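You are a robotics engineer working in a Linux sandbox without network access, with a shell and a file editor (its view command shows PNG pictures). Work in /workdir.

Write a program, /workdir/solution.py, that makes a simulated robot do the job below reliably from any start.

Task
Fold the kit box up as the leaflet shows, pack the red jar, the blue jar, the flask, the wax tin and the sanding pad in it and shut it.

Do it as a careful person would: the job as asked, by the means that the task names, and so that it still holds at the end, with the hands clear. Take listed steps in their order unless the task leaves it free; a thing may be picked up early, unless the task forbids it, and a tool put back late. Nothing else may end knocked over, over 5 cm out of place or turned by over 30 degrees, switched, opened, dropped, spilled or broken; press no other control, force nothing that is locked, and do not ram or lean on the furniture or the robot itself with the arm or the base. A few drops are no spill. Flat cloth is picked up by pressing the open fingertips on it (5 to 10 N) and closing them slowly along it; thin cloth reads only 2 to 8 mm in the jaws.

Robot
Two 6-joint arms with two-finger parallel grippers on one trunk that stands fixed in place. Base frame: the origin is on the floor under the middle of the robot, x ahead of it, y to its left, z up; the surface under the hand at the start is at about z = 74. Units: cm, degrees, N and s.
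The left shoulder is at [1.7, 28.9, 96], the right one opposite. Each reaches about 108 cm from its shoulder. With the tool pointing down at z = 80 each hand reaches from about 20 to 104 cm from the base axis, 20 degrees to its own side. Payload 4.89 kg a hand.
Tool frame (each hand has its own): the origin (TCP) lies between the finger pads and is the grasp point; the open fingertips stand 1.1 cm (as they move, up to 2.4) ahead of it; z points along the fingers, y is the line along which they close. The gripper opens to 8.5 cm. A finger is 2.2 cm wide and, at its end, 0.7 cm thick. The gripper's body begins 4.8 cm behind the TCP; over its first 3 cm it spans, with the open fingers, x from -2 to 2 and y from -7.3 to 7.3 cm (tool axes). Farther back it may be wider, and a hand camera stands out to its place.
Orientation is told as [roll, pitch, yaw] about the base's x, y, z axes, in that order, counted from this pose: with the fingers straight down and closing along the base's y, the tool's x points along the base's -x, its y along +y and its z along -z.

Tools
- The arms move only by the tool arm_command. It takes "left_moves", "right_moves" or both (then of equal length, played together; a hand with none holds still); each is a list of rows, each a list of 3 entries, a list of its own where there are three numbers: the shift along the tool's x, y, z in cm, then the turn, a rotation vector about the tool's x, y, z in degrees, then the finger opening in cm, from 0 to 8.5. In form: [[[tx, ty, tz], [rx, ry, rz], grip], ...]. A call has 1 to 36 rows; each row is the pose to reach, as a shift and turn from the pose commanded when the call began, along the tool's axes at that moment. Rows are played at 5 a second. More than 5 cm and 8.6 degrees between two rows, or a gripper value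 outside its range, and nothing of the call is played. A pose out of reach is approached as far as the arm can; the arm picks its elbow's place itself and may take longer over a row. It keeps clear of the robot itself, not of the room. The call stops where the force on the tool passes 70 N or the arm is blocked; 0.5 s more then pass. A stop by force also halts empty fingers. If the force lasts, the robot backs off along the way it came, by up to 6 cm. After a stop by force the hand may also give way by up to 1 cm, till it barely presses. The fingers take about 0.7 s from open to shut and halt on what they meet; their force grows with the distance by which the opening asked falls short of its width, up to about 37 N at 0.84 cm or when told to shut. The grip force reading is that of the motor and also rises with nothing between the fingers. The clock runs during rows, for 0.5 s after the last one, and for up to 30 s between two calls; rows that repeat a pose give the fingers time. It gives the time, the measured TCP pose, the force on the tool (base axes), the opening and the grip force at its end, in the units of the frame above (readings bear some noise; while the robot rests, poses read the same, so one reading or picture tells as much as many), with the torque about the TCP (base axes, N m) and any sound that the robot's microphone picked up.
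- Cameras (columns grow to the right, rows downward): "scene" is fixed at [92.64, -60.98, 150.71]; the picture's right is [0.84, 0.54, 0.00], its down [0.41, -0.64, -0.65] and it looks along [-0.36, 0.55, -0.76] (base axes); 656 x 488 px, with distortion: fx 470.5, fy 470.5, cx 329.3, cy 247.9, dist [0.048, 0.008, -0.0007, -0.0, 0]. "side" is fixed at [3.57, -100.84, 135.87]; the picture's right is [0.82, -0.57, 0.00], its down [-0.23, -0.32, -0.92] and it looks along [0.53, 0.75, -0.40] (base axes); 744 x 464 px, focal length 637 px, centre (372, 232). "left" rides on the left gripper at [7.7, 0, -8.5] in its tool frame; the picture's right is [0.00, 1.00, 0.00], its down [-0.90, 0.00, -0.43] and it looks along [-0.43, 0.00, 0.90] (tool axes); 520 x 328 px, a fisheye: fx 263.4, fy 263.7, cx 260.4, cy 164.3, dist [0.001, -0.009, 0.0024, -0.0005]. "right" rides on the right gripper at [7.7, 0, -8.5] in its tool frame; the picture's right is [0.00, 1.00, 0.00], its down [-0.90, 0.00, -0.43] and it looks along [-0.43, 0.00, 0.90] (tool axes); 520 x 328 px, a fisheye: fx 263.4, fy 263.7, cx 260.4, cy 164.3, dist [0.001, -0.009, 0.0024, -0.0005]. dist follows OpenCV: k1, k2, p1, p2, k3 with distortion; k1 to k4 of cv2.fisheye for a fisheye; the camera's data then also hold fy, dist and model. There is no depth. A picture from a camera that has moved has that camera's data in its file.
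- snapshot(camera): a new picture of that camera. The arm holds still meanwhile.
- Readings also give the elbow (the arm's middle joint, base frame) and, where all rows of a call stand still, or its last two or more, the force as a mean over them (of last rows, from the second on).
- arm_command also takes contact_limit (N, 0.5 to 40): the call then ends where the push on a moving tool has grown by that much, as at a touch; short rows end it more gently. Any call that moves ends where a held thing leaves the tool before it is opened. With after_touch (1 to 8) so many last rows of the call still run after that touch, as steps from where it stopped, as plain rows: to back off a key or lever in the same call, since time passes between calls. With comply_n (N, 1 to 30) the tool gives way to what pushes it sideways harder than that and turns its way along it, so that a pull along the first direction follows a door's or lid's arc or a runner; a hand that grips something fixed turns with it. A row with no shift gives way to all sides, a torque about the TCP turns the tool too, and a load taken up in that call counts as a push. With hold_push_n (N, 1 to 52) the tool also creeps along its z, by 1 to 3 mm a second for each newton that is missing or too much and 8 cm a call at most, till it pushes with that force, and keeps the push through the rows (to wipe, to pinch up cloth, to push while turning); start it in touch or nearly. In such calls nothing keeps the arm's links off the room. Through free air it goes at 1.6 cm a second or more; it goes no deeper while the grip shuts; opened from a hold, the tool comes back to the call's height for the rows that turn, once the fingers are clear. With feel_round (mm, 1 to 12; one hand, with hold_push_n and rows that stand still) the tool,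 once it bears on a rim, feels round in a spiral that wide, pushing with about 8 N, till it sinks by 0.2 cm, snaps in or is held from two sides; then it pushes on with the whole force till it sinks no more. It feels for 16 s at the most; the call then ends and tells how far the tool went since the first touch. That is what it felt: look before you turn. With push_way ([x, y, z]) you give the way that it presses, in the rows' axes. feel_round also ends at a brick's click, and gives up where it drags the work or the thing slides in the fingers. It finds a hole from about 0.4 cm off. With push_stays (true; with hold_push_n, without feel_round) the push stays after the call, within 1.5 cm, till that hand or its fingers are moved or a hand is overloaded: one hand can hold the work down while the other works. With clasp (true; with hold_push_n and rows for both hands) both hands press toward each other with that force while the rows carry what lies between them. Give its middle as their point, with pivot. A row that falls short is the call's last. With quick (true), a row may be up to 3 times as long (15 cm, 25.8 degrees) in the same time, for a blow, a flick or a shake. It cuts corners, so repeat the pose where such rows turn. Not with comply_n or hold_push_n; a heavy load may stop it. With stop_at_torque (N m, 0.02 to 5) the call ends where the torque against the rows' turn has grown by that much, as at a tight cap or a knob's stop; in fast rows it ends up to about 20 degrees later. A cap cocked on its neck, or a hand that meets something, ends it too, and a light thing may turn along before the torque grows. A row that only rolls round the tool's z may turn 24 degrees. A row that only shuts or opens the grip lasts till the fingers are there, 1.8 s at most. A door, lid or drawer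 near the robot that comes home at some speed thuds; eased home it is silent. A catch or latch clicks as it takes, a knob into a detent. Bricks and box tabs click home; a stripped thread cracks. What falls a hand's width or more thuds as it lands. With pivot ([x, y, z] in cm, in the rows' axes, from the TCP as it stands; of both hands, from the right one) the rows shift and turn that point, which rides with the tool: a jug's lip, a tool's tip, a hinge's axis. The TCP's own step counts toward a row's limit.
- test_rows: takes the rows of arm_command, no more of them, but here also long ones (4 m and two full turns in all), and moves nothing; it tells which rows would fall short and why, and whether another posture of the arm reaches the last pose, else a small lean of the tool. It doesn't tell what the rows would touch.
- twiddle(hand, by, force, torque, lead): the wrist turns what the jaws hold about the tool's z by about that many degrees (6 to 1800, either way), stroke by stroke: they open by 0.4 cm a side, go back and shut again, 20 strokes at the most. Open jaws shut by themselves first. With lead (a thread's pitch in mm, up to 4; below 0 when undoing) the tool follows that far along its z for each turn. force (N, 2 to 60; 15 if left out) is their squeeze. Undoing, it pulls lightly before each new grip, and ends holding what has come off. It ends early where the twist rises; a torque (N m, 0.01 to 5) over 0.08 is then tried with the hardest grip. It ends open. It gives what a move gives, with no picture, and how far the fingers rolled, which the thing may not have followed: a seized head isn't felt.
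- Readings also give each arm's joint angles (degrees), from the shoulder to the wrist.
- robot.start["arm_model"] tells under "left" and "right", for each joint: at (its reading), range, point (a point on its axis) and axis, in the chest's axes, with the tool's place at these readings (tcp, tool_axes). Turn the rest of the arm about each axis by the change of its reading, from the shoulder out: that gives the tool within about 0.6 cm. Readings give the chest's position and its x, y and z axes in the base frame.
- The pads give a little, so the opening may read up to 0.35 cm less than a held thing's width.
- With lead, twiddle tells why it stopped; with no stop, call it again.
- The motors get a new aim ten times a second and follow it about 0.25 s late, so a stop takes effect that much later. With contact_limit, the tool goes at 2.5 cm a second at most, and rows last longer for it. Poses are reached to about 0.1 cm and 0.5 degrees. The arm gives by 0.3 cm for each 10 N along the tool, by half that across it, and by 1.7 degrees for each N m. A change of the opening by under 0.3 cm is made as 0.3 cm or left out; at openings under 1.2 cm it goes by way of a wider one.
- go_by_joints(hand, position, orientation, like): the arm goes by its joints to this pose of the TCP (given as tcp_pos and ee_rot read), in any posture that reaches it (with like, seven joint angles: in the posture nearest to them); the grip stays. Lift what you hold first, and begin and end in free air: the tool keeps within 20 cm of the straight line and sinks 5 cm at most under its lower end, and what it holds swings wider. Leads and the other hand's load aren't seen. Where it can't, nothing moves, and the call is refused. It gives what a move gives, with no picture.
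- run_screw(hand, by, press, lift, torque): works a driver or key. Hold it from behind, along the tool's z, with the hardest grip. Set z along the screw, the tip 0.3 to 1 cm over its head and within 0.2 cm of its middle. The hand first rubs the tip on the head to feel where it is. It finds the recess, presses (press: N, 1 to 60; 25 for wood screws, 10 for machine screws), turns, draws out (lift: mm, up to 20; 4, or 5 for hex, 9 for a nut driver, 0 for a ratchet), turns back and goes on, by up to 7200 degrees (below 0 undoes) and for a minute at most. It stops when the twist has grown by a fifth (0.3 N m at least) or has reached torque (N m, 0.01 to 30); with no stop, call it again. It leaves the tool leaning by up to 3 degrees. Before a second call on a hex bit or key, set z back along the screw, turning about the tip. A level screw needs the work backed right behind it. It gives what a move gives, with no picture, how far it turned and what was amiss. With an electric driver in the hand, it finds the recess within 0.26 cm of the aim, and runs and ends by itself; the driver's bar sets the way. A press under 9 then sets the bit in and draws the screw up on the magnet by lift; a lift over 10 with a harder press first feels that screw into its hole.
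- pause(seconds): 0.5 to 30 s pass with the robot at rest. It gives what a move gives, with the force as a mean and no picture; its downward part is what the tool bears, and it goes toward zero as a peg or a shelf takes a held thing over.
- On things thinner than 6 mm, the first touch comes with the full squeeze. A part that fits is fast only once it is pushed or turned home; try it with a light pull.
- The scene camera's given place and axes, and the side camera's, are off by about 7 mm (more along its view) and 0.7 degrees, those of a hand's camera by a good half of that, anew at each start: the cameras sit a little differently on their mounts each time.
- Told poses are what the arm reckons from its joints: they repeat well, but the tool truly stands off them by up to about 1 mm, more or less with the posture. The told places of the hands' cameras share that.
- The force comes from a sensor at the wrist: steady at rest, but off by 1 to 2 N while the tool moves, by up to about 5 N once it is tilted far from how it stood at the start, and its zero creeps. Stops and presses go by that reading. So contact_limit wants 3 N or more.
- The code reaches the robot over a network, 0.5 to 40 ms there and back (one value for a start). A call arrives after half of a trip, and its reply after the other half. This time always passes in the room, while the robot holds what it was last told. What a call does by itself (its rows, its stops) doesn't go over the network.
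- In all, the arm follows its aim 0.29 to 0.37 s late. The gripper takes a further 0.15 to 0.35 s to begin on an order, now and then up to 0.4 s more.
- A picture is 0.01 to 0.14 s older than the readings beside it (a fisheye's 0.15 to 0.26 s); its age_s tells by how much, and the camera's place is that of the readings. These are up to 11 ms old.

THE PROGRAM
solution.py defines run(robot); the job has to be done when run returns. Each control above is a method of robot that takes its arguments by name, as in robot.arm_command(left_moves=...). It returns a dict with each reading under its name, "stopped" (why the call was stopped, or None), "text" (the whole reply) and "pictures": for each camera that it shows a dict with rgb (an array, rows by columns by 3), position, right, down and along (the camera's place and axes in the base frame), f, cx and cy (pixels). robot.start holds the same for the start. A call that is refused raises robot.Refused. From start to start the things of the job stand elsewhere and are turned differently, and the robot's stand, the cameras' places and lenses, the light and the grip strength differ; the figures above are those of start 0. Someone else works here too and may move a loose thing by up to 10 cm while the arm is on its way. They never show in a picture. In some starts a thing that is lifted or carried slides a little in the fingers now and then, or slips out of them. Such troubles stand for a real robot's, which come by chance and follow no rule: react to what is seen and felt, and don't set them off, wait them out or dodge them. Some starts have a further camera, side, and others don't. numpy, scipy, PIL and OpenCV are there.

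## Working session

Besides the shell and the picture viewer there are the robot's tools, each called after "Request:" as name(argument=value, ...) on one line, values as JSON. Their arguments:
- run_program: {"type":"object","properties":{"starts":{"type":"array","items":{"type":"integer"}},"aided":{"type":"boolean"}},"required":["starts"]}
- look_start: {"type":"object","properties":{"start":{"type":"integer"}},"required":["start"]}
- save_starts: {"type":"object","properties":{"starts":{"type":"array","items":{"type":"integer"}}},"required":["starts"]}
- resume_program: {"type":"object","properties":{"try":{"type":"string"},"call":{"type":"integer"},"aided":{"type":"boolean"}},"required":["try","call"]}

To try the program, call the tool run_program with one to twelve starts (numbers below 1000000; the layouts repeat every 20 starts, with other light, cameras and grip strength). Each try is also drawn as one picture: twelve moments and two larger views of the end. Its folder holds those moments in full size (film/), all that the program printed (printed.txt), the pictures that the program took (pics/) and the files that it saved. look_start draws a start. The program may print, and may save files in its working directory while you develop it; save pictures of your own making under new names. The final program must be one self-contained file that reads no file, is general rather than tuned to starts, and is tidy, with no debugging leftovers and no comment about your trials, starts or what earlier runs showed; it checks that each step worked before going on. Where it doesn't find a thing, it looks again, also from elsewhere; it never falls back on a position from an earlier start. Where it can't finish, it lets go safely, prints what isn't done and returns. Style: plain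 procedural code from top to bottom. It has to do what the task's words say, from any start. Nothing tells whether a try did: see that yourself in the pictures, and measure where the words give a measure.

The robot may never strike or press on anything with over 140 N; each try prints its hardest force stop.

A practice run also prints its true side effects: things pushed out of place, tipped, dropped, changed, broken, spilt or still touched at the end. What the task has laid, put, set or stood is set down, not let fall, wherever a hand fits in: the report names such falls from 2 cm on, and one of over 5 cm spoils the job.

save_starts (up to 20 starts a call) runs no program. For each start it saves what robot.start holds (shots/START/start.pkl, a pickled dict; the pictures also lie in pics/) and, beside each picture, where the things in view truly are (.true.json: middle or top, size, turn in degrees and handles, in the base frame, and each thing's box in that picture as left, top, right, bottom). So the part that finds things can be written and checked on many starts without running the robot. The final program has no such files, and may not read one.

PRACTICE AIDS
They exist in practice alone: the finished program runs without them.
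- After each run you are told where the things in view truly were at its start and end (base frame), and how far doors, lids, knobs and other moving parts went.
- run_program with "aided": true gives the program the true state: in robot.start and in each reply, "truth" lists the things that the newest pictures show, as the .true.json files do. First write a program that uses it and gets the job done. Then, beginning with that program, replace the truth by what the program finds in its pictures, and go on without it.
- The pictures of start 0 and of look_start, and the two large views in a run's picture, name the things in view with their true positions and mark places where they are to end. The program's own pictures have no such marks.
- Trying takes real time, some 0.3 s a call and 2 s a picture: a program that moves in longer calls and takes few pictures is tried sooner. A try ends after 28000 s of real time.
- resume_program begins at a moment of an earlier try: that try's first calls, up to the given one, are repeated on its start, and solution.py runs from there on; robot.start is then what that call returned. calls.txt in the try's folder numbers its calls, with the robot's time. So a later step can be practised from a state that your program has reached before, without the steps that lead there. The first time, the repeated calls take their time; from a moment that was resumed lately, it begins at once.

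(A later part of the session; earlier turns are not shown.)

```bash
cd /workdir && wc -l src/*.py && cat build.sh && diff -r src src_047 | head -200
```

```text
  256 src/1_motion.py
  274 src/2_box_sight.py
  251 src/3_bench.py
  372 src/4_handling.py
  432 src/5_fold.py
  231 src/6_main.py
 1816 total
#!/bin/bash
# ./build.sh            -> clean solution.py (trace lines dropped)
# ./build.sh 'OVERRIDE=1;VERBOSE=0' [state.pkl]  -> with the debug overlay (full log in log.txt); with a state file: for resume_program
cd /workdir
if [ -n "$1" ]; then
  cat src/*.py > solution.py
  printf "\n\nOVERRIDE=0; VERBOSE=0; STOP_AT=''; INHAND=0; RESUME=None\n$1\n" >> solution.py
  if [ -n "$2" ]; then python3 - "$2" >> solution.py <<'P'
import sys,base64,zlib,os,re
f=sys.argv[1]; w=os.path.basename(f).split('_'); t=float(w[-1][:-4])
what={'sides':'raise the sides','lid':'fold','box':w[1],'wall':'build' if w[1]=='build' else 'raise the back'}[w[2]]
print(f"RESUME=[{what!r},{base64.b64encode(zlib.compress(open(f,'rb').read()))!r}]")
for l in open(os.path.dirname(f)+'/calls.txt'):
    m=re.search(r'([\d.]+) s',l)
    if m and abs(float(m.group(1))-t)<0.7: sys.stderr.write(l[:100]+'\n')
P
  fi
  cat dev/overlay.py >> solution.py
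else
  cat src/*.py | grep -v '^ *trace(' > solution.py
fi
python3 -m py_compile solution.py
diff -r src/3_bench.py src_047/3_bench.py
96,129d95
< def fallen_appearances(name, picture):
<     """Further ways to see a thing that has fallen, each with how it lies: how high up, and whether on its side."""
<     length, width, radius, height = THINGS[name][:4]
<     usual = appearances(name, picture)
<     whole = [prism(rounded(length, width, radius), 0, height)] if is_round(name) else usual[0][1]
<     on_side = [solid[:, [0, 2, 1]] + [0, -height / 2, width / 2] for solid in whole]
<     masks = [usual[-1][0] | (picture['warmth'] < 0.13) & (picture['grey'] > level) for level in np.arange(0.3, 1.5, 0.15)]
<     return ([(*way, (rise, False)) for way in usual[:2] for rise in (2.4, 4.8)]
<             + [(mask, solids, 0, (0, solids is on_side)) for mask in masks for solids in (whole, on_side)])
< 
< 
< def blobs(picture, mask, gap):
<     """The patches of a mask that may be things on the bench: each with a margin, its corner pixel and its place."""
<     eye = camera_of(picture)[0]
<     mask = ndimage.binary_opening(mask, np.ones((2, 2)))
<     joined = ndimage.binary_dilation(mask, iterations=int(gap * picture['f'] / (eye[2] - TABLE) / 2) + 1) if gap else mask
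<     labels, _ = ndimage.label(joined)
<     for label, (rows, columns) in enumerate(ndimage.find_objects(labels), 1):
<         blob = ndimage.binary_fill_holes(((labels[rows, columns] == label) & mask[rows, columns]))
<         if 40 < blob.sum() < 20000 and picture['black'][rows, columns][blob].mean() < 0.25:
<             place = unproject(picture, np.array([columns.start + columns.stop, rows.start + rows.stop]) / 2, 2)
<             margin = max(blob.shape) // 2
<             if eye[2] - place[2] > 0.5 * np.linalg.norm(eye - place) and inboard(place[:2]) > 0 and abs(place[1]) < 72:
<                 yield np.pad(blob, margin), np.array([columns.start, rows.start]) - margin, place
< 
< 
< def may_have_fallen_to(name, place, rise):
<     """Whether nothing else is known to be at a place, or for a raised one, whether the box is there to lie on."""
<     if rise:
<         return beyond_blank(seen_from(place[None, :2], S['box']))[0] < 0
<     return S['room'][cells(place)] > 0.4 and all(beyond_thing(other, pose, place[None, :2])[0] > 0.3
<                                                  for other, pose in S['things'].items() if other != name)
< 
< 
131c97
<     """Each place where a picture shows this thing, as (quality, pose, how it lies)."""
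---
>     """Each place where a picture shows this thing, as (quality, pose)."""
133,137c99,105
<     usual = [(*way, (0, False)) for way in appearances(name, picture)]
<     for i, (mask, solids, gap, (rise, on_side)) in enumerate(usual + (fallen_appearances(name, picture) if name in S['fallen'] else [])):
<         unusual = i >= len(usual)
<         for blob, corner, place in blobs(picture, mask, gap):
<             if unusual and not may_have_fallen_to(name, place, rise):
---
>     for mask, solids, gap in appearances(name, picture):
>         mask = ndimage.binary_opening(mask, np.ones((2, 2)))
>         joined = ndimage.binary_dilation(mask, iterations=int(gap * picture['f'] / (eye[2] - TABLE) / 2) + 1) if gap else mask
>         labels, _ = ndimage.label(joined)
>         for label, (rows, columns) in enumerate(ndimage.find_objects(labels), 1):
>             blob = ndimage.binary_fill_holes(((labels[rows, columns] == label) & mask[rows, columns]))
>             if not 40 < blob.sum() < 20000 or picture['black'][rows, columns][blob].mean() > 0.25:
139,141c107,114
<             overlap, pose = match_blob(picture, blob, corner, solids, rise + 2 * HALF * over_tray(place),
<                                        [0] if is_round(name) and not on_side else np.arange(0, 360, 15))
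<             if overlap > (0.55 if gap else 0.78 if unusual else 0.72) and (name != 'flask' or gap or has_cap(picture, pose, rise)):
---
>             place = unproject(picture, np.array([columns.start + columns.stop, rows.start + rows.stop]) / 2, 2)
>             steep = (eye[2] - place[2]) / np.linalg.norm(eye - place)
>             if steep < 0.5 or inboard(place[:2]) < 0 or abs(place[1]) > 72:
>                 continue
>             margin = max(blob.shape) // 2
>             overlap, pose = match_blob(picture, np.pad(blob, margin), np.array([columns.start, rows.start]) - margin, solids,
>                                        2 * HALF * over_tray(place), [0] if is_round(name) else np.arange(0, 360, 15))
>             if overlap > (0.55 if gap else 0.72) and (name != 'flask' or gap or has_cap(picture, pose)):
143,145c116
<                 distance = np.linalg.norm(eye - place)
<                 quality = overlap + 0.1 * (eye[2] - place[2]) / distance - 0.002 * distance - 0.3 * doubts - 0.06 * unusual
<                 found.append((quality, pose, (rise, on_side)))
---
>                 found.append((overlap + 0.1 * steep - 0.002 * np.linalg.norm(eye - place) - 0.3 * doubts, pose))
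149,150c120,121
< def has_cap(picture, pose, rise):
<     ends = project(picture, np.c_[placed(np.array([[2.9, 0], [-2.9, 0]]), pose), np.full(2, TABLE + rise + 1.3)])
---
> def has_cap(picture, pose):
>     ends = project(picture, np.c_[placed(np.array([[2.9, 0], [-2.9, 0]]), pose), np.full(2, TABLE + 1.3)])
158c129
<         _, S['things'][name], S['lying'][name] = max(found, key=lambda sighting: sighting[0])
---
>         S['things'][name] = max(found, key=lambda sighting: sighting[0])[1]
```

```bash
cd /workdir && cat src/3_bench.py
```

```text
# ---------------------------------------------------------------- the five things

def rounded(length, width, radius, middle=(0, 0)):
    angles = np.arange(0, 360, 15) + 7.5
    circle = np.c_[cos(angles), sin(angles)]
    return np.sign(circle) * [length / 2 - radius, width / 2 - radius] + radius * circle + middle


def prism(outline, low, high):
    return np.vstack([np.c_[outline, np.full(len(outline), z)] for z in (low, high)])


# name: length, width, corner radius, height, height of the fingertips in the grip, place in the box (x, y, yaw)
THINGS = {'red jar': (4.4, 4.4, 2.2, 3.0, 1.1, (-1.6, -4.0, 80)),
          'blue jar': (4.4, 4.4, 2.2, 3.0, 1.1, (5.1, 3.6, 36)),
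          'flask': (7.3, 3.6, 0.7, 2.2, 0.6, (4.5, -2.4, -44)),
          'wax tin': (5.4, 5.4, 2.7, 2.0, 0.55, (-5.7, -0.3, -11)),
          'sanding pad': (6.6, 4.2, 0.1, 2.2, 0.6, (-1.1, 4.9, -3))}


def is_round(name):
    return THINGS[name][0] == THINGS[name][1]


def footprint(name):
    """Points round a thing's rim, in its own frame."""
    corners = rounded(*THINGS[name][:3])
    return np.vstack([corners, (corners + np.roll(corners, 1, 0))[::6] / 2])


def beyond_thing(name, pose, points):
    """How far flat points lie outside a thing; below 0 inside it."""
    length, width, radius = THINGS[name][:3]
    over = np.abs(seen_from(points, pose)) - [length / 2 - radius, width / 2 - radius]
    return np.linalg.norm(np.maximum(over, 0), axis=-1) + np.minimum(over.max(-1), 0) - radius


def appearances(name, picture):
    """Ways to see a thing: a mask of its colour, the solids that have this colour, and the gap between them in cm."""
    warmth, green, grey = picture['warmth'], picture['green'], picture['grey']
    lid = [prism(rounded(4.4, 4.4, 2.2), 2.2, 3.0)]
    if name == 'red jar':
        return [((warmth > 0.21 + 0.8 * part) & (green < -0.44 * part), lid, 0) for part in (0.3, 0.5)]
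    if name == 'blue jar':
        return [((warmth < limit) & (green < 0.11), lid, 0) for limit in (-0.2, -0.35)]
    if name == 'wax tin':
        label = [prism(rounded(4.8, 4.8, 2.4), 1.95, 2.0)]
        return [((warmth > 0.21 + 0.55 * part) & (green > 0.26 * part), label, 0) for part in (0.35, 0.55)]
    if name == 'sanding pad':
        dull = (warmth > -0.35) & (grey > 0.15) & (np.abs(green + 0.02) < 0.07)
        block = [prism(rounded(6.6, 4.2, 0.1), 0, 2.2)]
        return [(dull & (warmth < limit) & (grey < top), block, 0) for limit, top in ((0.06, 0.85), (0.06, 0.55), (-0.06, 0.85))]
    teal = (warmth < -0.15) & (green > 0.07)
    cap = prism(rounded(1.6, 1.8, 0.1, (2.85, 0)), 0.45, 1.75)
    body = prism(rounded(5.7, 3.6, 0.7, (-0.8, 0)), 0.3, 2.1)
    stripe = prism(rounded(4.4, 0.55, 0.1, (-0.9, 1.03 * S['flip'][1])), 2.15, 2.2)
    return [(teal | (warmth < 0.13) & (grey > low), [body, cap], 0) for low in (0.5, 0.9)] + [(teal, [cap, stripe], 1.6)]


def match_blob(picture, blob, corner, solids, floor, yaws):
    """The pose that brings the solids' outline onto a blob (a mask from this corner on), and how well they overlap."""
    def drawn(pose):
        canvas = np.zeros(blob.shape, np.uint8)
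        for solid in solids:
            pixels = project(picture, np.c_[placed(solid[:, :2], pose), solid[:, 2] + TABLE + floor]) - corner
            cv2.fillConvexPoly(canvas, cv2.convexHull(np.int32(pixels * 16)), 1, shift=4)
        return canvas > 0

    def middle(mask):
        return unproject(picture, np.argwhere(mask).mean(0)[::-1] + corner, floor + solids[0][:, 2].mean())[:2]

    def best_of(yaws):
        results = []
        for yaw in yaws:
            pose = np.r_[centre, yaw]
            for _ in range(2):
                mask = drawn(pose)
                if mask.any():
                    pose[:2] += centre - middle(mask)
            mask = drawn(pose)
            results.append(((mask & blob).sum() / (mask | blob).sum(), pose))
        return max(results, key=lambda result: result[0])

    centre = middle(blob)
    size = drawn(np.r_[centre, 0]).sum()
    if not 0.4 * size < blob.sum() < 2 * size:
        return 0.0, None
    overlap, pose = best_of(yaws)
    return best_of(pose[2] + np.arange(-10, 11, 1.5)) if len(yaws) > 1 and overlap > 0.45 else (overlap, pose)


def over_tray(place):
    return (np.abs(seen_from(np.reshape(place[:2], (1, 2)), S['box'])[0]) < [9.65, 8.16]).all()


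def fallen_appearances(name, picture):
    """Further ways to see a thing that has fallen, each with how it lies: how high up, and whether on its side."""
    length, width, radius, height = THINGS[name][:4]
    usual = appearances(name, picture)
    whole = [prism(rounded(length, width, radius), 0, height)] if is_round(name) else usual[0][1]
    on_side = [solid[:, [0, 2, 1]] + [0, -height / 2, width / 2] for solid in whole]
    masks = [usual[-1][0] | (picture['warmth'] < 0.13) & (picture['grey'] > level) for level in np.arange(0.3, 1.5, 0.15)]
    return ([(*way, (rise, False)) for way in usual[:2] for rise in (2.4, 4.8)]
            + [(mask, solids, 0, (0, solids is on_side)) for mask in masks for solids in (whole, on_side)])


def blobs(picture, mask, gap):
    """The patches of a mask that may be things on the bench: each with a margin, its corner pixel and its place."""
    eye = camera_of(picture)[0]
    mask = ndimage.binary_opening(mask, np.ones((2, 2)))
    joined = ndimage.binary_dilation(mask, iterations=int(gap * picture['f'] / (eye[2] - TABLE) / 2) + 1) if gap else mask
    labels, _ = ndimage.label(joined)
    for label, (rows, columns) in enumerate(ndimage.find_objects(labels), 1):
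        blob = ndimage.binary_fill_holes(((labels[rows, columns] == label) & mask[rows, columns]))
        if 40 < blob.sum() < 20000 and picture['black'][rows, columns][blob].mean() < 0.25:
            place = unproject(picture, np.array([columns.start + columns.stop, rows.start + rows.stop]) / 2, 2)
            margin = max(blob.shape) // 2
            if eye[2] - place[2] > 0.5 * np.linalg.norm(eye - place) and inboard(place[:2]) > 0 and abs(place[1]) < 72:
                yield np.pad(blob, margin), np.array([columns.start, rows.start]) - margin, place


def may_have_fallen_to(name, place, rise):
    """Whether nothing else is known to be at a place, or for a raised one, whether the box is there to lie on."""
    if rise:
        return beyond_blank(seen_from(place[None, :2], S['box']))[0] < 0
    return S['room'][cells(place)] > 0.4 and all(beyond_thing(other, pose, place[None, :2])[0] > 0.3
                                                 for other, pose in S['things'].items() if other != name)


def sightings(name, picture):
    """Each place where a picture shows this thing, as (quality, pose, how it lies)."""
    found, eye = [], camera_of(picture)[0]
    usual = [(*way, (0, False)) for way in appearances(name, picture)]
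    for i, (mask, solids, gap, (rise, on_side)) in enumerate(usual + (fallen_appearances(name, picture) if name in S['fallen'] else [])):
        unusual = i >= len(usual)
        for blob, corner, place in blobs(picture, mask, gap):
            if unusual and not may_have_fallen_to(name, place, rise):
                continue
            overlap, pose = match_blob(picture, blob, corner, solids, rise + 2 * HALF * over_tray(place),
                                       [0] if is_round(name) and not on_side else np.arange(0, 360, 15))
            if overlap > (0.55 if gap else 0.78 if unusual else 0.72) and (name != 'flask' or gap or has_cap(picture, pose, rise)):
                doubts = sum(other == name and np.linalg.norm(pose[:2] - where) < 3 for other, where in S['vacant'])
                distance = np.linalg.norm(eye - place)
                quality = overlap + 0.1 * (eye[2] - place[2]) / distance - 0.002 * distance - 0.3 * doubts - 0.06 * unusual
                found.append((quality, pose, (rise, on_side)))
    return found


def has_cap(picture, pose, rise):
    ends = project(picture, np.c_[placed(np.array([[2.9, 0], [-2.9, 0]]), pose), np.full(2, TABLE + rise + 1.3)])
    return (sample(picture['green'], ends) > 0.06).any()


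def spot(name, pictures):
    """Takes the best sighting of a thing as its place. Tells whether there was one."""
    found = [sighting for picture in pictures for sighting in sightings(name, picture)]
    if found:
        _, S['things'][name], S['lying'][name] = max(found, key=lambda sighting: sighting[0])
    return bool(found)


# ---------------------------------------------------------------- the bench

CELL = 0.5
MAP_CORNER = np.array([15.0, -85.0])
MAP = np.stack(np.meshgrid(np.arange(210), np.arange(340), indexing='ij'), -1) * CELL + MAP_CORNER


def cells(points):
    index = np.clip(np.rint((points[..., :2] - MAP_CORNER) / CELL).astype(int), 0, np.array(MAP.shape[:2]) - 1)
    return index[..., 0], index[..., 1]


def from_above(pictures, shows):
    """The map cells at which any of the pictures shows something, taking all to lie at the bench's level."""
    level = np.dstack([MAP, np.full(MAP.shape[:2], TABLE)])
    seen = np.zeros(MAP.shape[:2], bool)
    for picture in pictures:
        eye = camera_of(picture)[0]
        close = np.linalg.norm(MAP - eye[:2], axis=-1) < 1.6 * (eye[2] - TABLE)
        seen |= close & (sample(1.0 * shows(picture), project(picture, level)) > 0.5)
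    return seen


def inboard(points):
    """How far flat points lie behind the bench's front edge."""
    start, slope = S['edge']
    return points[..., 0] - start - slope * points[..., 1]


def find_edge(wood):
    solid = ndimage.binary_opening(wood, np.ones((6, 3)))
    columns = solid.any(0) & (np.abs(MAP[0, :, 1]) < 60)
    x, y = MAP[solid.argmax(0), 0, 0][columns], MAP[0, columns, 1]
    lines = [(start, slope) for start in np.arange(20, 70, 0.25) for slope in np.arange(-0.3, 0.31, 0.01)]
    return max(lines, key=lambda line: np.exp(-2 * (x - line[0] - line[1] * y) ** 2).sum())


def beyond_blank(points):
    """About how far flat points of the box frame lie outside the flat blank."""
    return np.min([beyond_piece(corners, points) for _, corners in PIECES], 0)


def blank_guesses(pictures, wood):
    """The likeliest poses of the flat blank: white all over, with wood round it."""
    white = from_above(pictures, lambda p: (np.abs(p['warmth']) < 0.1) & (np.abs(p['green']) < 0.05) & (p['grey'] > 0.8))
    image = np.where(wood, -1.0, 1.0 * white) * (inboard(MAP) > 0)
    patch = np.stack(np.meshgrid(np.arange(-38, 38.1, CELL), np.arange(-38, 38.1, CELL), indexing='ij'), -1)
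    outside = beyond_blank(patch).astype(np.float32)
    ring = (outside > 0.4) & (outside < 2.5)
    pattern = np.float32((outside < 0) / (outside < 0).sum() - ring / ring.sum())
    guesses = []
    for yaw in range(0, 360, 3):
        turned = ndimage.rotate(pattern, yaw, reshape=False, order=1)
        score = cv2.filter2D(np.float32(image), -1, turned, borderType=cv2.BORDER_CONSTANT)
        guesses.append((score.max(), np.r_[MAP[np.unravel_index(score.argmax(), score.shape)], wrap(yaw)]))
    chosen = []
    for _, pose in sorted(guesses, key=lambda guess: -guess[0]):
        if all(abs(wrap(pose[2] - other[2])) > 20 for other in chosen):
            chosen.append(pose)
    return chosen[:3]


def find_blank(pictures, calibrate=False):
    """Finds the bench's edge and the flat blank. Tells whether the blank's outline was seen well."""
    wood = from_above(pictures, lambda picture: picture['woody'])
    S['edge'] = S.get('edge') or find_edge(wood)
    fits, mounts = [], S['mount']
    for guess in blank_guesses(pictures, wood):
        S['box'], S['mount'] = guess, mounts
        fits.append((fit_box(pictures, calibrate=calibrate), S['box'], S['mount']))
    share, S['box'], S['mount'] = max(fits, key=lambda fit: fit[0])
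    return share > 0.45


def map_obstacles(pictures):
    """Whatever stands on the bench besides the blank and the five things: room to it, and a height for it."""
    free = from_above(pictures, lambda picture: picture['woody']) | (inboard(MAP) < 1.5)
    free |= beyond_blank(seen_from(MAP, S['box'])) < 0.6
    for name, pose in S['things'].items():
        free |= beyond_thing(name, pose, MAP) < 1.0
    labels, _ = ndimage.label(ndimage.binary_opening(free, np.ones((3, 3))))
    solid = ndimage.binary_opening(labels != labels[0, 0], np.ones((5, 5)))
    pale = solid & from_above(pictures, lambda p: (np.abs(p['warmth']) < 0.12) & (p['grey'] > 0.75))
    pale = ndimage.binary_opening(ndimage.binary_closing(pale, np.ones((5, 5))), np.ones((14, 14)))
    S['room'] = ndimage.distance_transform_edt(~solid) * CELL
    leaflets = solid & ndimage.binary_dilation(pale, iterations=12)
    depth = ndimage.maximum_filter1d(np.cumsum(leaflets, 0) * CELL, 21, axis=1)
    S['heights'] = np.where(leaflets, np.minimum(5 + 2.2 * depth, 34), 8.0 * solid)
```

```bash
cd /workdir && cat src/4_handling.py
```

```text
# ---------------------------------------------------------------- getting about

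def hand_points(gap):
    """Points over the fingers, the gripper's body, its camera and the wrist, in the tool frame."""
    blocks = [((0, 0, -6.3), (1.9, 5.8 + 0.18 * gap, 1.7)), ((0, 0, -13.5), (3.7, 3.7, 5.5)), ((0, 0, -24.5), (5, 5, 5.5)),
              ((7.65, 0, -9.35), (1.65, 2.2, 1.9)), ((-4.1, 0, -9.7), (1.1, 2, 2.3))]
    for side in (-1, 1):
        blocks += [((0, side * (gap / 2 + 0.6), tip_length(gap) - 1.9), (1.1, 0.6, 1.9)),
                   ((0, side * (gap / 2 + 1.6), tip_length(gap) - 5.4), (1.4, 1.5, 1.2))]
    lattice = np.array(np.meshgrid([-1, 0, 1], [-1, -0.5, 0, 0.5, 1], [-1, 1])).reshape(3, -1).T
    return np.vstack([np.add(middle, lattice * half) for middle, half in blocks])


def height_map(without=None):
    heights = S['heights'].copy()
    for name, pose in S['things'].items():
        if name != without:
            heights[beyond_thing(name, pose, MAP) < 0.2] = THINGS[name][3] + 0.3
    frames = panel_frames(S['box'], S['fold'])
    card = np.vstack([on_panels(frames, SPREAD), on_panels(frames, EDGES)])
    np.maximum.at(heights, cells(card), card[:, 2] - TABLE)
    return heights


def widened(heights, cm):
    size = 2 * int(cm / CELL) + 1
    return cv2.dilate(heights, cv2.getStructuringElement(cv2.MORPH_ELLIPSE, (size, size)))


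def travel(hand, goal):
    """Goes to a pose by the lowest route that clears everything. Tells whether a held thing was lost on the way."""
    start, held = S[hand], S['held'].get(hand)
    points = hand_points(max(start[2], goal[2]))
    if held:
        points = np.vstack([points, held['points']])
    heights = widened(height_map(held and held['name']), 1.5)
    shares = np.linspace(0, 1, 41)
    poses = [between(hand, start, goal, share) for share in shares]
    bodies = np.array([points @ axes.T for _, axes, _ in poses])
    a, b = start[0][:2], goal[0][:2]
    best = None
    for corners in [[a, b]] + [[a, (x, a[1]), (x, b[1]), b] for x in range(36, 84, 3)]:
        way = np.r_[0, np.cumsum(np.linalg.norm(np.diff(corners, axis=0), axis=1) + 1e-6)]
        track = np.stack([np.interp(shares * way[-1], way, part) for part in np.transpose(corners)], 1)
        needed = (TABLE + 1.5 + heights[cells(bodies[..., :2] + track[:, None])] - bodies[..., 2]).max(1)
        levels = (needed - 0.7 * way[-1] * np.abs(shares - shares[:, None])).max(1)
        levels = np.maximum(ndimage.maximum_filter1d(levels, 3), [place[2] for place, _, _ in poses])
        cost = levels.max() + 0.1 * way[-1] + (2 * max(0, 5 - inboard(track).min()) if held else 0)
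        if best is None or cost < best[0]:
            best = cost, np.c_[track, levels], way[-1]
    _, route, length = best
    stride = int(np.clip(160 / max(length, 1), 1, 5))
    path = [(place, axes, gap) for place, (_, axes, gap) in zip(route, poses)]
    return move({hand: path[:-1:stride] + [path[-1], goal]})


def stand_by(hand):
    pose = at([52, 42 * SIDE[hand], TABLE + 30], posture(0), OPEN)
    if np.linalg.norm(S[hand][0] - pose[0]) > 3:
        travel(hand, pose)


# ---------------------------------------------------------------- looking round

def survey_poses(number):
    """Fingertip place (x, y to the hand's own side), yaw and lean toward the middle for the views from high up."""
    x, y, yaw, lean = ((62, 21, 0, 0), (68, 36, -90, 8), (74, 44, 0, 0), (50, 30, 0, 0), (78, 24, -90, 0))[number]
    return {hand: at([x, y * side, TABLE + 38], posture(yaw * side, lean, -Y * side), OPEN) for hand, side in SIDE.items()}


def survey_view(number):
    move({hand: shifted(S[hand], Z * max(0, TABLE + 38 - tip_of(hand)[2])) for hand in HANDS})
    move(survey_poses(number))
    return photograph(*HANDS)


def search_for(names):
    """Looks over the bench from one place after another till these things have been seen."""
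    missing = list(names)
    for number in (1, 0, 2, 3, 4):
        pictures = survey_view(number)
        missing = [name for name in missing if not spot(name, pictures)]
        if not missing:
            return
    raise Trouble('cannot find the ' + ', the '.join(missing))


def mirror():
    S['flip'] = np.array([1.0, -1.0, 1.0])
    x, y, yaw = S['box']
    S['box'] = np.array([x, -y, wrap(180 - yaw)])
    S['edge'] = S['edge'][0], -S['edge'][1]
    take_poses()


def overview(hand, y):
    """A pose from which a hand's camera sees the box from above."""
    return at_box([0.5, y, 24], posture(0), OPEN)


def survey():
    """Finds the blank, the five things and the obstacles, and learns how the hands' cameras sit."""
    pictures = survey_view(0)
    for number in range(1, 5):
        pictures += survey_view(number)
        if find_blank(pictures, calibrate=True):
            break
    else:
        raise Trouble('cannot find the flat box')
    if abs(wrap(S['box'][2])) > 90:
        mirror()
    missing = [name for name in THINGS if not spot(name, pictures)]
    if missing:
        search_for(missing)
    map_obstacles(pictures)
    for hand, y in ((LID_HAND, 22), (FRONT_HAND, -8)):
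        travel(hand, at_box([2, y, 14], posture(0), OPEN))
    close = photograph(*HANDS)
    before = S['box'], S['fold'], S['mount']
    if fit_box(close) > 0.45 and np.linalg.norm(S['box'][:2] - before[0][:2]) < 0.8:
        S['box'] = before[0]
        fit_box(pictures + close, (4, 3, 2), calibrate=True)
    else:
        find_blank_again()


def find_blank_again():
    for number in range(5):
        pictures = survey_view(number)
        for name in THINGS:
            spot(name, pictures)
        if find_blank(pictures):
            return
    raise Trouble('cannot find the flat box')


# ---------------------------------------------------------------- picking and placing

def crowding(pose, maps):
    """How much of the hand comes near anything, with the nearest counting most."""
    points = hand_points(pose[2]) @ pose[1].T + pose[0]
    return sum(weight * min(6, (heights[cells(points)] > points[:, 2] - TABLE).sum()) for weight, heights in maps)


def crowding_maps(without):
    heights = height_map(without)
    return [(weight, widened(heights, cm)) for weight, cm in ((4, 0), (1.5, 0.5), (0.6, 1), (0.25, 2))]


def best_grip(name, hand):
    """The pose of the open hand round a thing, and by how much it leans."""
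    x, y, yaw = S['things'][name]
    width, tips = THINGS[name][1], THINGS[name][4]
    centre = np.array([x, y, TABLE + tips + 0.7 + 2 * HALF * over_tray([x, y])])
    maps, now = crowding_maps(name), lean_and_yaw(hand, S[hand][1])[1]
    choices = []
    for heading in wrap(np.arange(0, 360, 15) if is_round(name) else yaw + np.array([0, 180])):
        for lean in (0, 12, -12, 24, -24):
            axes = posture(heading) @ turn(Y, lean)
            pose = at(centre + 0.7 * axes[:, 2] + Z * 1.1 * abs(sin(lean)), axes, width + 1.8)
            cost = (crowding(pose, maps) + 0.4 * abs(lean) + 0.01 * abs(heading) + 0.004 * abs(heading - now)
                    + 0.5 * max(0, abs(heading + 40 * SIDE[hand]) - 160) + 15 * max(0, stretch(hand, wrist_of(pose) + 4 * Z) - REACH))
            choices.append((cost, pose, lean, heading))
    return min(choices, key=lambda choice: choice[0])[1:]


def holds(hand, name):
    return reading(hand, 'finger_gap') > THINGS[name][1] - 1.0 and reading(hand, 'finger_force') > 6


def take_hold(name, hand):
    """One try at gripping a thing and lifting it a little."""
    before = S['things'][name]
    travel(hand, with_gap(shifted(best_grip(name, hand)[0], 10 * Z), OPEN))
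    if not spot(name, photograph(hand)):
        S['vacant'].append((name, before[:2]))
        lift(hand, 22)
        if not spot(name, photograph(hand)):
            search_for([name])
        return False
    if np.linalg.norm(S['things'][name][:2] - before[:2]) > 3:
        return False
    pose, lean, heading = best_grip(name, hand)
    move({hand: shifted(pose, 8 * Z)})
    lower(hand, pose, 4.0)
    move({hand: [with_gap(pose, THINGS[name][1] - 0.6)] * 3})
    if holds(hand, name):
        place, floor = np.r_[S['things'][name][:2], heading], TABLE + 2 * HALF * over_tray(S['things'][name])
        rim = np.c_[placed(footprint(name), place), np.full(len(footprint(name)), floor)]
        S['held'][hand] = dict(name=name, lean=lean, place=place, floor=floor, grip=S[hand], points=(rim - S[hand][0]) @ S[hand][1])
        if not move({hand: shifted(S[hand], 2 * Z)}, cm=1.0) and holds(hand, name):
            return True
    open_and_rise(hand, name, 1.8)
    return False


def open_and_rise(hand, name, play_cm):
    S['held'].pop(hand, None)
    move({hand: [with_gap(S[hand], THINGS[name][1] + play_cm)] * 3})
    move({hand: shifted(S[hand], 3 * Z)}, cm=1.5)
    lift(hand, 11)


def holding_at(hand, place, floor):
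    """The hand's pose that has the held thing standing at a place; of the two ways round, the handier."""
    held, maps, choices = S['held'][hand], crowding_maps(S['held'][hand]['name']), []
    for heading in wrap(place[2] + np.array([0, 180])):
        spin = turn(Z, heading - held['place'][2])
        tcp = spin @ (held['grip'][0] - [*held['place'][:2], held['floor']]) + [*place[:2], TABLE + floor]
        pose = tcp, spin @ held['grip'][1], held['grip'][2]
        cost = (crowding(pose, maps[:1]) + 0.02 * abs(heading) + 0.5 * max(0, abs(heading + 40 * SIDE[hand]) - 160)
                + 15 * max(0, stretch(hand, wrist_of(pose)) - REACH))
        choices.append((cost, pose))
    return min(choices, key=lambda choice: choice[0])[1]


def set_down(hand, place, floor, hover, slack):
    """Carries the held thing to a place and lowers it till it stands. Tells whether it was let go there."""
    name = S['held'][hand]['name']
    pose = holding_at(hand, place, floor)
    if not travel(hand, shifted(pose, hover * Z)) and holds(hand, name):
        if not move({hand: shifted(pose, 1.0 * Z)}, cm=0.5, contact_limit=5):
            move({hand: shifted(pose, -0.25 * Z)}, cm=0.2, contact_limit=4)
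        if holds(hand, name):
            if measured(hand)[0][2] - pose[0][2] > slack:
                move({hand: shifted(pose, hover * Z)})
                return False
            open_and_rise(hand, name, 0.7)
            S['things'][name] = np.array(place, float)
            return True
    S['held'].pop(hand)
    S['things'][name] = np.r_[tip_of(hand)[:2], 0]
    move({hand: with_gap(shifted(S[hand], 4 * Z), OPEN)})
    print(f'The {name} slipped out of the fingers.')
    return False


def pick(name):
    """Gives the hand that has picked the thing up."""
    for _ in range(6):
        hand = LID_HAND if S['things'][name][1] > 0 else FRONT_HAND
        stand_by(HANDS[1 - HANDS.index(hand)])
        try:
            if take_hold(name, hand):
                return hand
        except Trouble as trouble:
            print(f'Taking the {name}: {trouble}.')
            let_go()
    raise Trouble(f'cannot pick up the {name}')


def parking_place(name, hand, goal):
    """A free spot near a thing's place that is out of the way of the box, now and at its goal."""
    spots = MAP[::2, ::2].reshape(-1, 2)
    here = S['held'][hand]['place']
    cost = 0.1 * np.linalg.norm(spots - here[:2], axis=1) + np.interp(S['room'][cells(spots)], [0, 7.5, 11], [34, 3.5, 0])
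    cost += 3 * np.maximum(0, 7 - inboard(spots)) + 3 * np.maximum(0, stretch(hand, np.c_[spots, np.full(len(spots), 104)]) - 84)
    cost += 0.2 * np.maximum(0, -spots[:, 1] * SIDE[hand]) + 2 * np.maximum(0, np.abs(spots[:, 1]) - 50)
    near = np.argsort(cost)[:3500]
    spots, cost = spots[near], cost[near]
    for share in np.linspace(0, 1, 5):
        cost += 2 * np.maximum(0, 8.5 - beyond_blank(seen_from(spots, S['box'] + share * (goal - S['box']))))
    cost += 3 * np.maximum(0, 6.5 - beyond_work(seen_from(spots, goal)))
    for other, pose in S['things'].items():
        if other != name:
            cost += 2 * np.maximum(0, 7.5 - beyond_thing(other, pose, spots))
    return np.r_[spots[cost.argmin()], 0]


def put_aside(hand, goal):
    name = S['held'][hand]['name']
    for _ in range(3):
        place = parking_place(name, hand, goal)
        if set_down(hand, place, 0, 3.0, 1.6) or hand not in S['held']:
            return
        S['room'][np.linalg.norm(MAP - place[:2], axis=-1) < 6] = 0
    raise Trouble(f'there is no free spot for the {name}')


# ---------------------------------------------------------------- making room for the work

FINGER_ZONES = [np.add(strip(y0, half, y1, half), [x, 0]) for x, half, y0, y1 in (
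    (16.6, 1.7, 1.9, 5.1), (-16.6, 1.7, 1.9, 5.1), (15.2, 1.8, 22.4, 25.6), (-15.2, 1.8, 22.4, 25.6),
    (0, 2.3, -29.5, -19), (0, 2.2, 33, 37.3))]
ON_THE_BENCH = np.array([(-16.4, 3.5), (-15.1, 24), (0, 35), (0, -22), (-12, -10), (-9, 29)])
FARTHEST_WRISTS = {LID_HAND: np.array([(16.4, 3.5), (15.1, 24)]), FRONT_HAND: np.array([(13.5, -9.3), (13.3, -3.5), (0, 9)])}


def beyond_work(points):
    return np.min([beyond_blank(points)] + [beyond_piece(zone, points) for zone in FINGER_ZONES], 0)


def things_in_the_way(goals):
    """For each thing, which of these goals for the blank it would hinder."""
    hindered = {}
    for name, pose in S['things'].items():
        rim = placed(footprint(name)[::3], pose)
        least = min(1.3, beyond_blank(seen_from(rim, S['box'])).min() - 0.3)
        hindered[name] = np.min([beyond_piece(zone, seen_from(rim, goals)).min(1) for zone in FINGER_ZONES], 0) < 0.7
        for share in (0.25, 0.5, 0.75, 1):
            hindered[name] |= beyond_blank(seen_from(rim, S['box'] + share * (goals - S['box']))).min(1) < least
    return hindered


def plan_work_place():
    """Where the blank is best folded, and the things that must leave for that."""
    if max(S['fold'].values()) > 12:
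        return S['box'], [name for name, hindered in things_in_the_way(S['box'][None]).items() if hindered[0]]
    grid = np.meshgrid(np.arange(40, 86, 0.5), np.arange(-22, 17, 1.0), np.arange(-24, 25, 3.0))
    goals = np.vstack([S['box'], np.reshape(grid, (3, -1)).T])
    spare = np.where(np.arange(len(goals)) > 0, 0.8, 0)
    outline = np.vstack([corners for _, corners in PIECES])
    cost = 25 * np.maximum(0, 0.7 + spare - S['room'][cells(placed(np.vstack([outline, *FINGER_ZONES]), goals))].min(1))
    cost += 12 * np.maximum(0, 0.3 + spare - inboard(placed(ON_THE_BENCH, goals)).min(1))
    for hand, wrists in FARTHEST_WRISTS.items():
        flat = placed(wrists, goals)
        cost += 6 * np.maximum(0, stretch(hand, np.dstack([flat, np.full(flat.shape[:2], 100)])).max(1) + spare - REACH)
    change = np.abs(goals - S['box'])
    cost += 6 * spare + 0.12 * np.hypot(change[:, 0], change[:, 1]) + 0.08 * change[:, 2]
    cost += 0.08 * np.abs(goals[:, 2]) + np.maximum(0, np.abs(goals[:, 2]) - 18) + 0.5 * np.maximum(0, np.abs(goals[:, 1] + 4) - 14)
    near = np.argsort(cost)[:1500]
    goals, cost = goals[near], cost[near]
    least = min(1.2, S['room'][cells(placed(outline, S['box']))].min())
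    for share in (0.25, 0.5, 0.75):
        cost += 15 * np.maximum(0, least - S['room'][cells(placed(outline, S['box'] + share * (goals - S['box'])))].min(1))
    hindered = things_in_the_way(goals)
    best = np.argmin(cost + 4 * sum(hindered.values()))
    return goals[best], [name for name in THINGS if hindered[name][best]]


def drag_blank(goal):
    """Slides the blank over the bench with a finger pressed on each end of it."""
    start = S['box']
    spots = {LID_HAND: np.array([(0, 24), (5, 22), (6, 18), (6, 15)]), FRONT_HAND: np.array([(0, -4), (6, -5)])}
    spots = {hand: options[np.argmax(np.minimum(inboard(placed(options, start)), 3))] for hand, options in spots.items()}

    def pose(hand, box, height):
        return at(in_room([*spots[hand], height], box), posture(box[2]))

    for hand in HANDS:
        travel(hand, pose(hand, start, 6))
    if move({hand: pose(hand, start, 0.8) for hand in HANDS}, cm=1.0, contact_limit=12):
        raise Trouble('something lies on the blank')
    longest = max(np.linalg.norm(pose(hand, goal, 0)[0] - pose(hand, start, 0)[0]) for hand in HANDS)
    steps = int(np.clip(longest / 0.6, 4, 24))
    shares = np.r_[np.zeros(9), np.linspace(0, 1 + 0.4 / max(longest, 1), steps + 1)[1:], [1 + 0.4 / max(longest, 1)] * 2]
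    move({hand: [pose(hand, start + share * (goal - start), 0.8) for share in shares] for hand in HANDS}, hold_push_n=15)
    move({hand: shifted(S[hand], 4 * Z) for hand in HANDS}, cm=1.5)
    S['box'] = goal
    move({LID_HAND: overview(LID_HAND, 22), FRONT_HAND: overview(FRONT_HAND, -8)})
    pictures = photograph(*HANDS)
    for name in THINGS:
        spot(name, pictures)
    if not find_blank(pictures):
        find_blank_again()


def make_room():
    """Moves things aside and slides the blank till there is room for the fingers all round it."""
    for _ in range(10):
        goal, hindering = plan_work_place()
        if hindering:
            hand = pick(hindering[0])
            put_aside(hand, goal)
            stand_by(hand)
        elif np.abs(goal - S['box']).max() > 0.3:
            drag_blank(goal)
        else:
            return
    raise Trouble('there is no room to fold the box')
```

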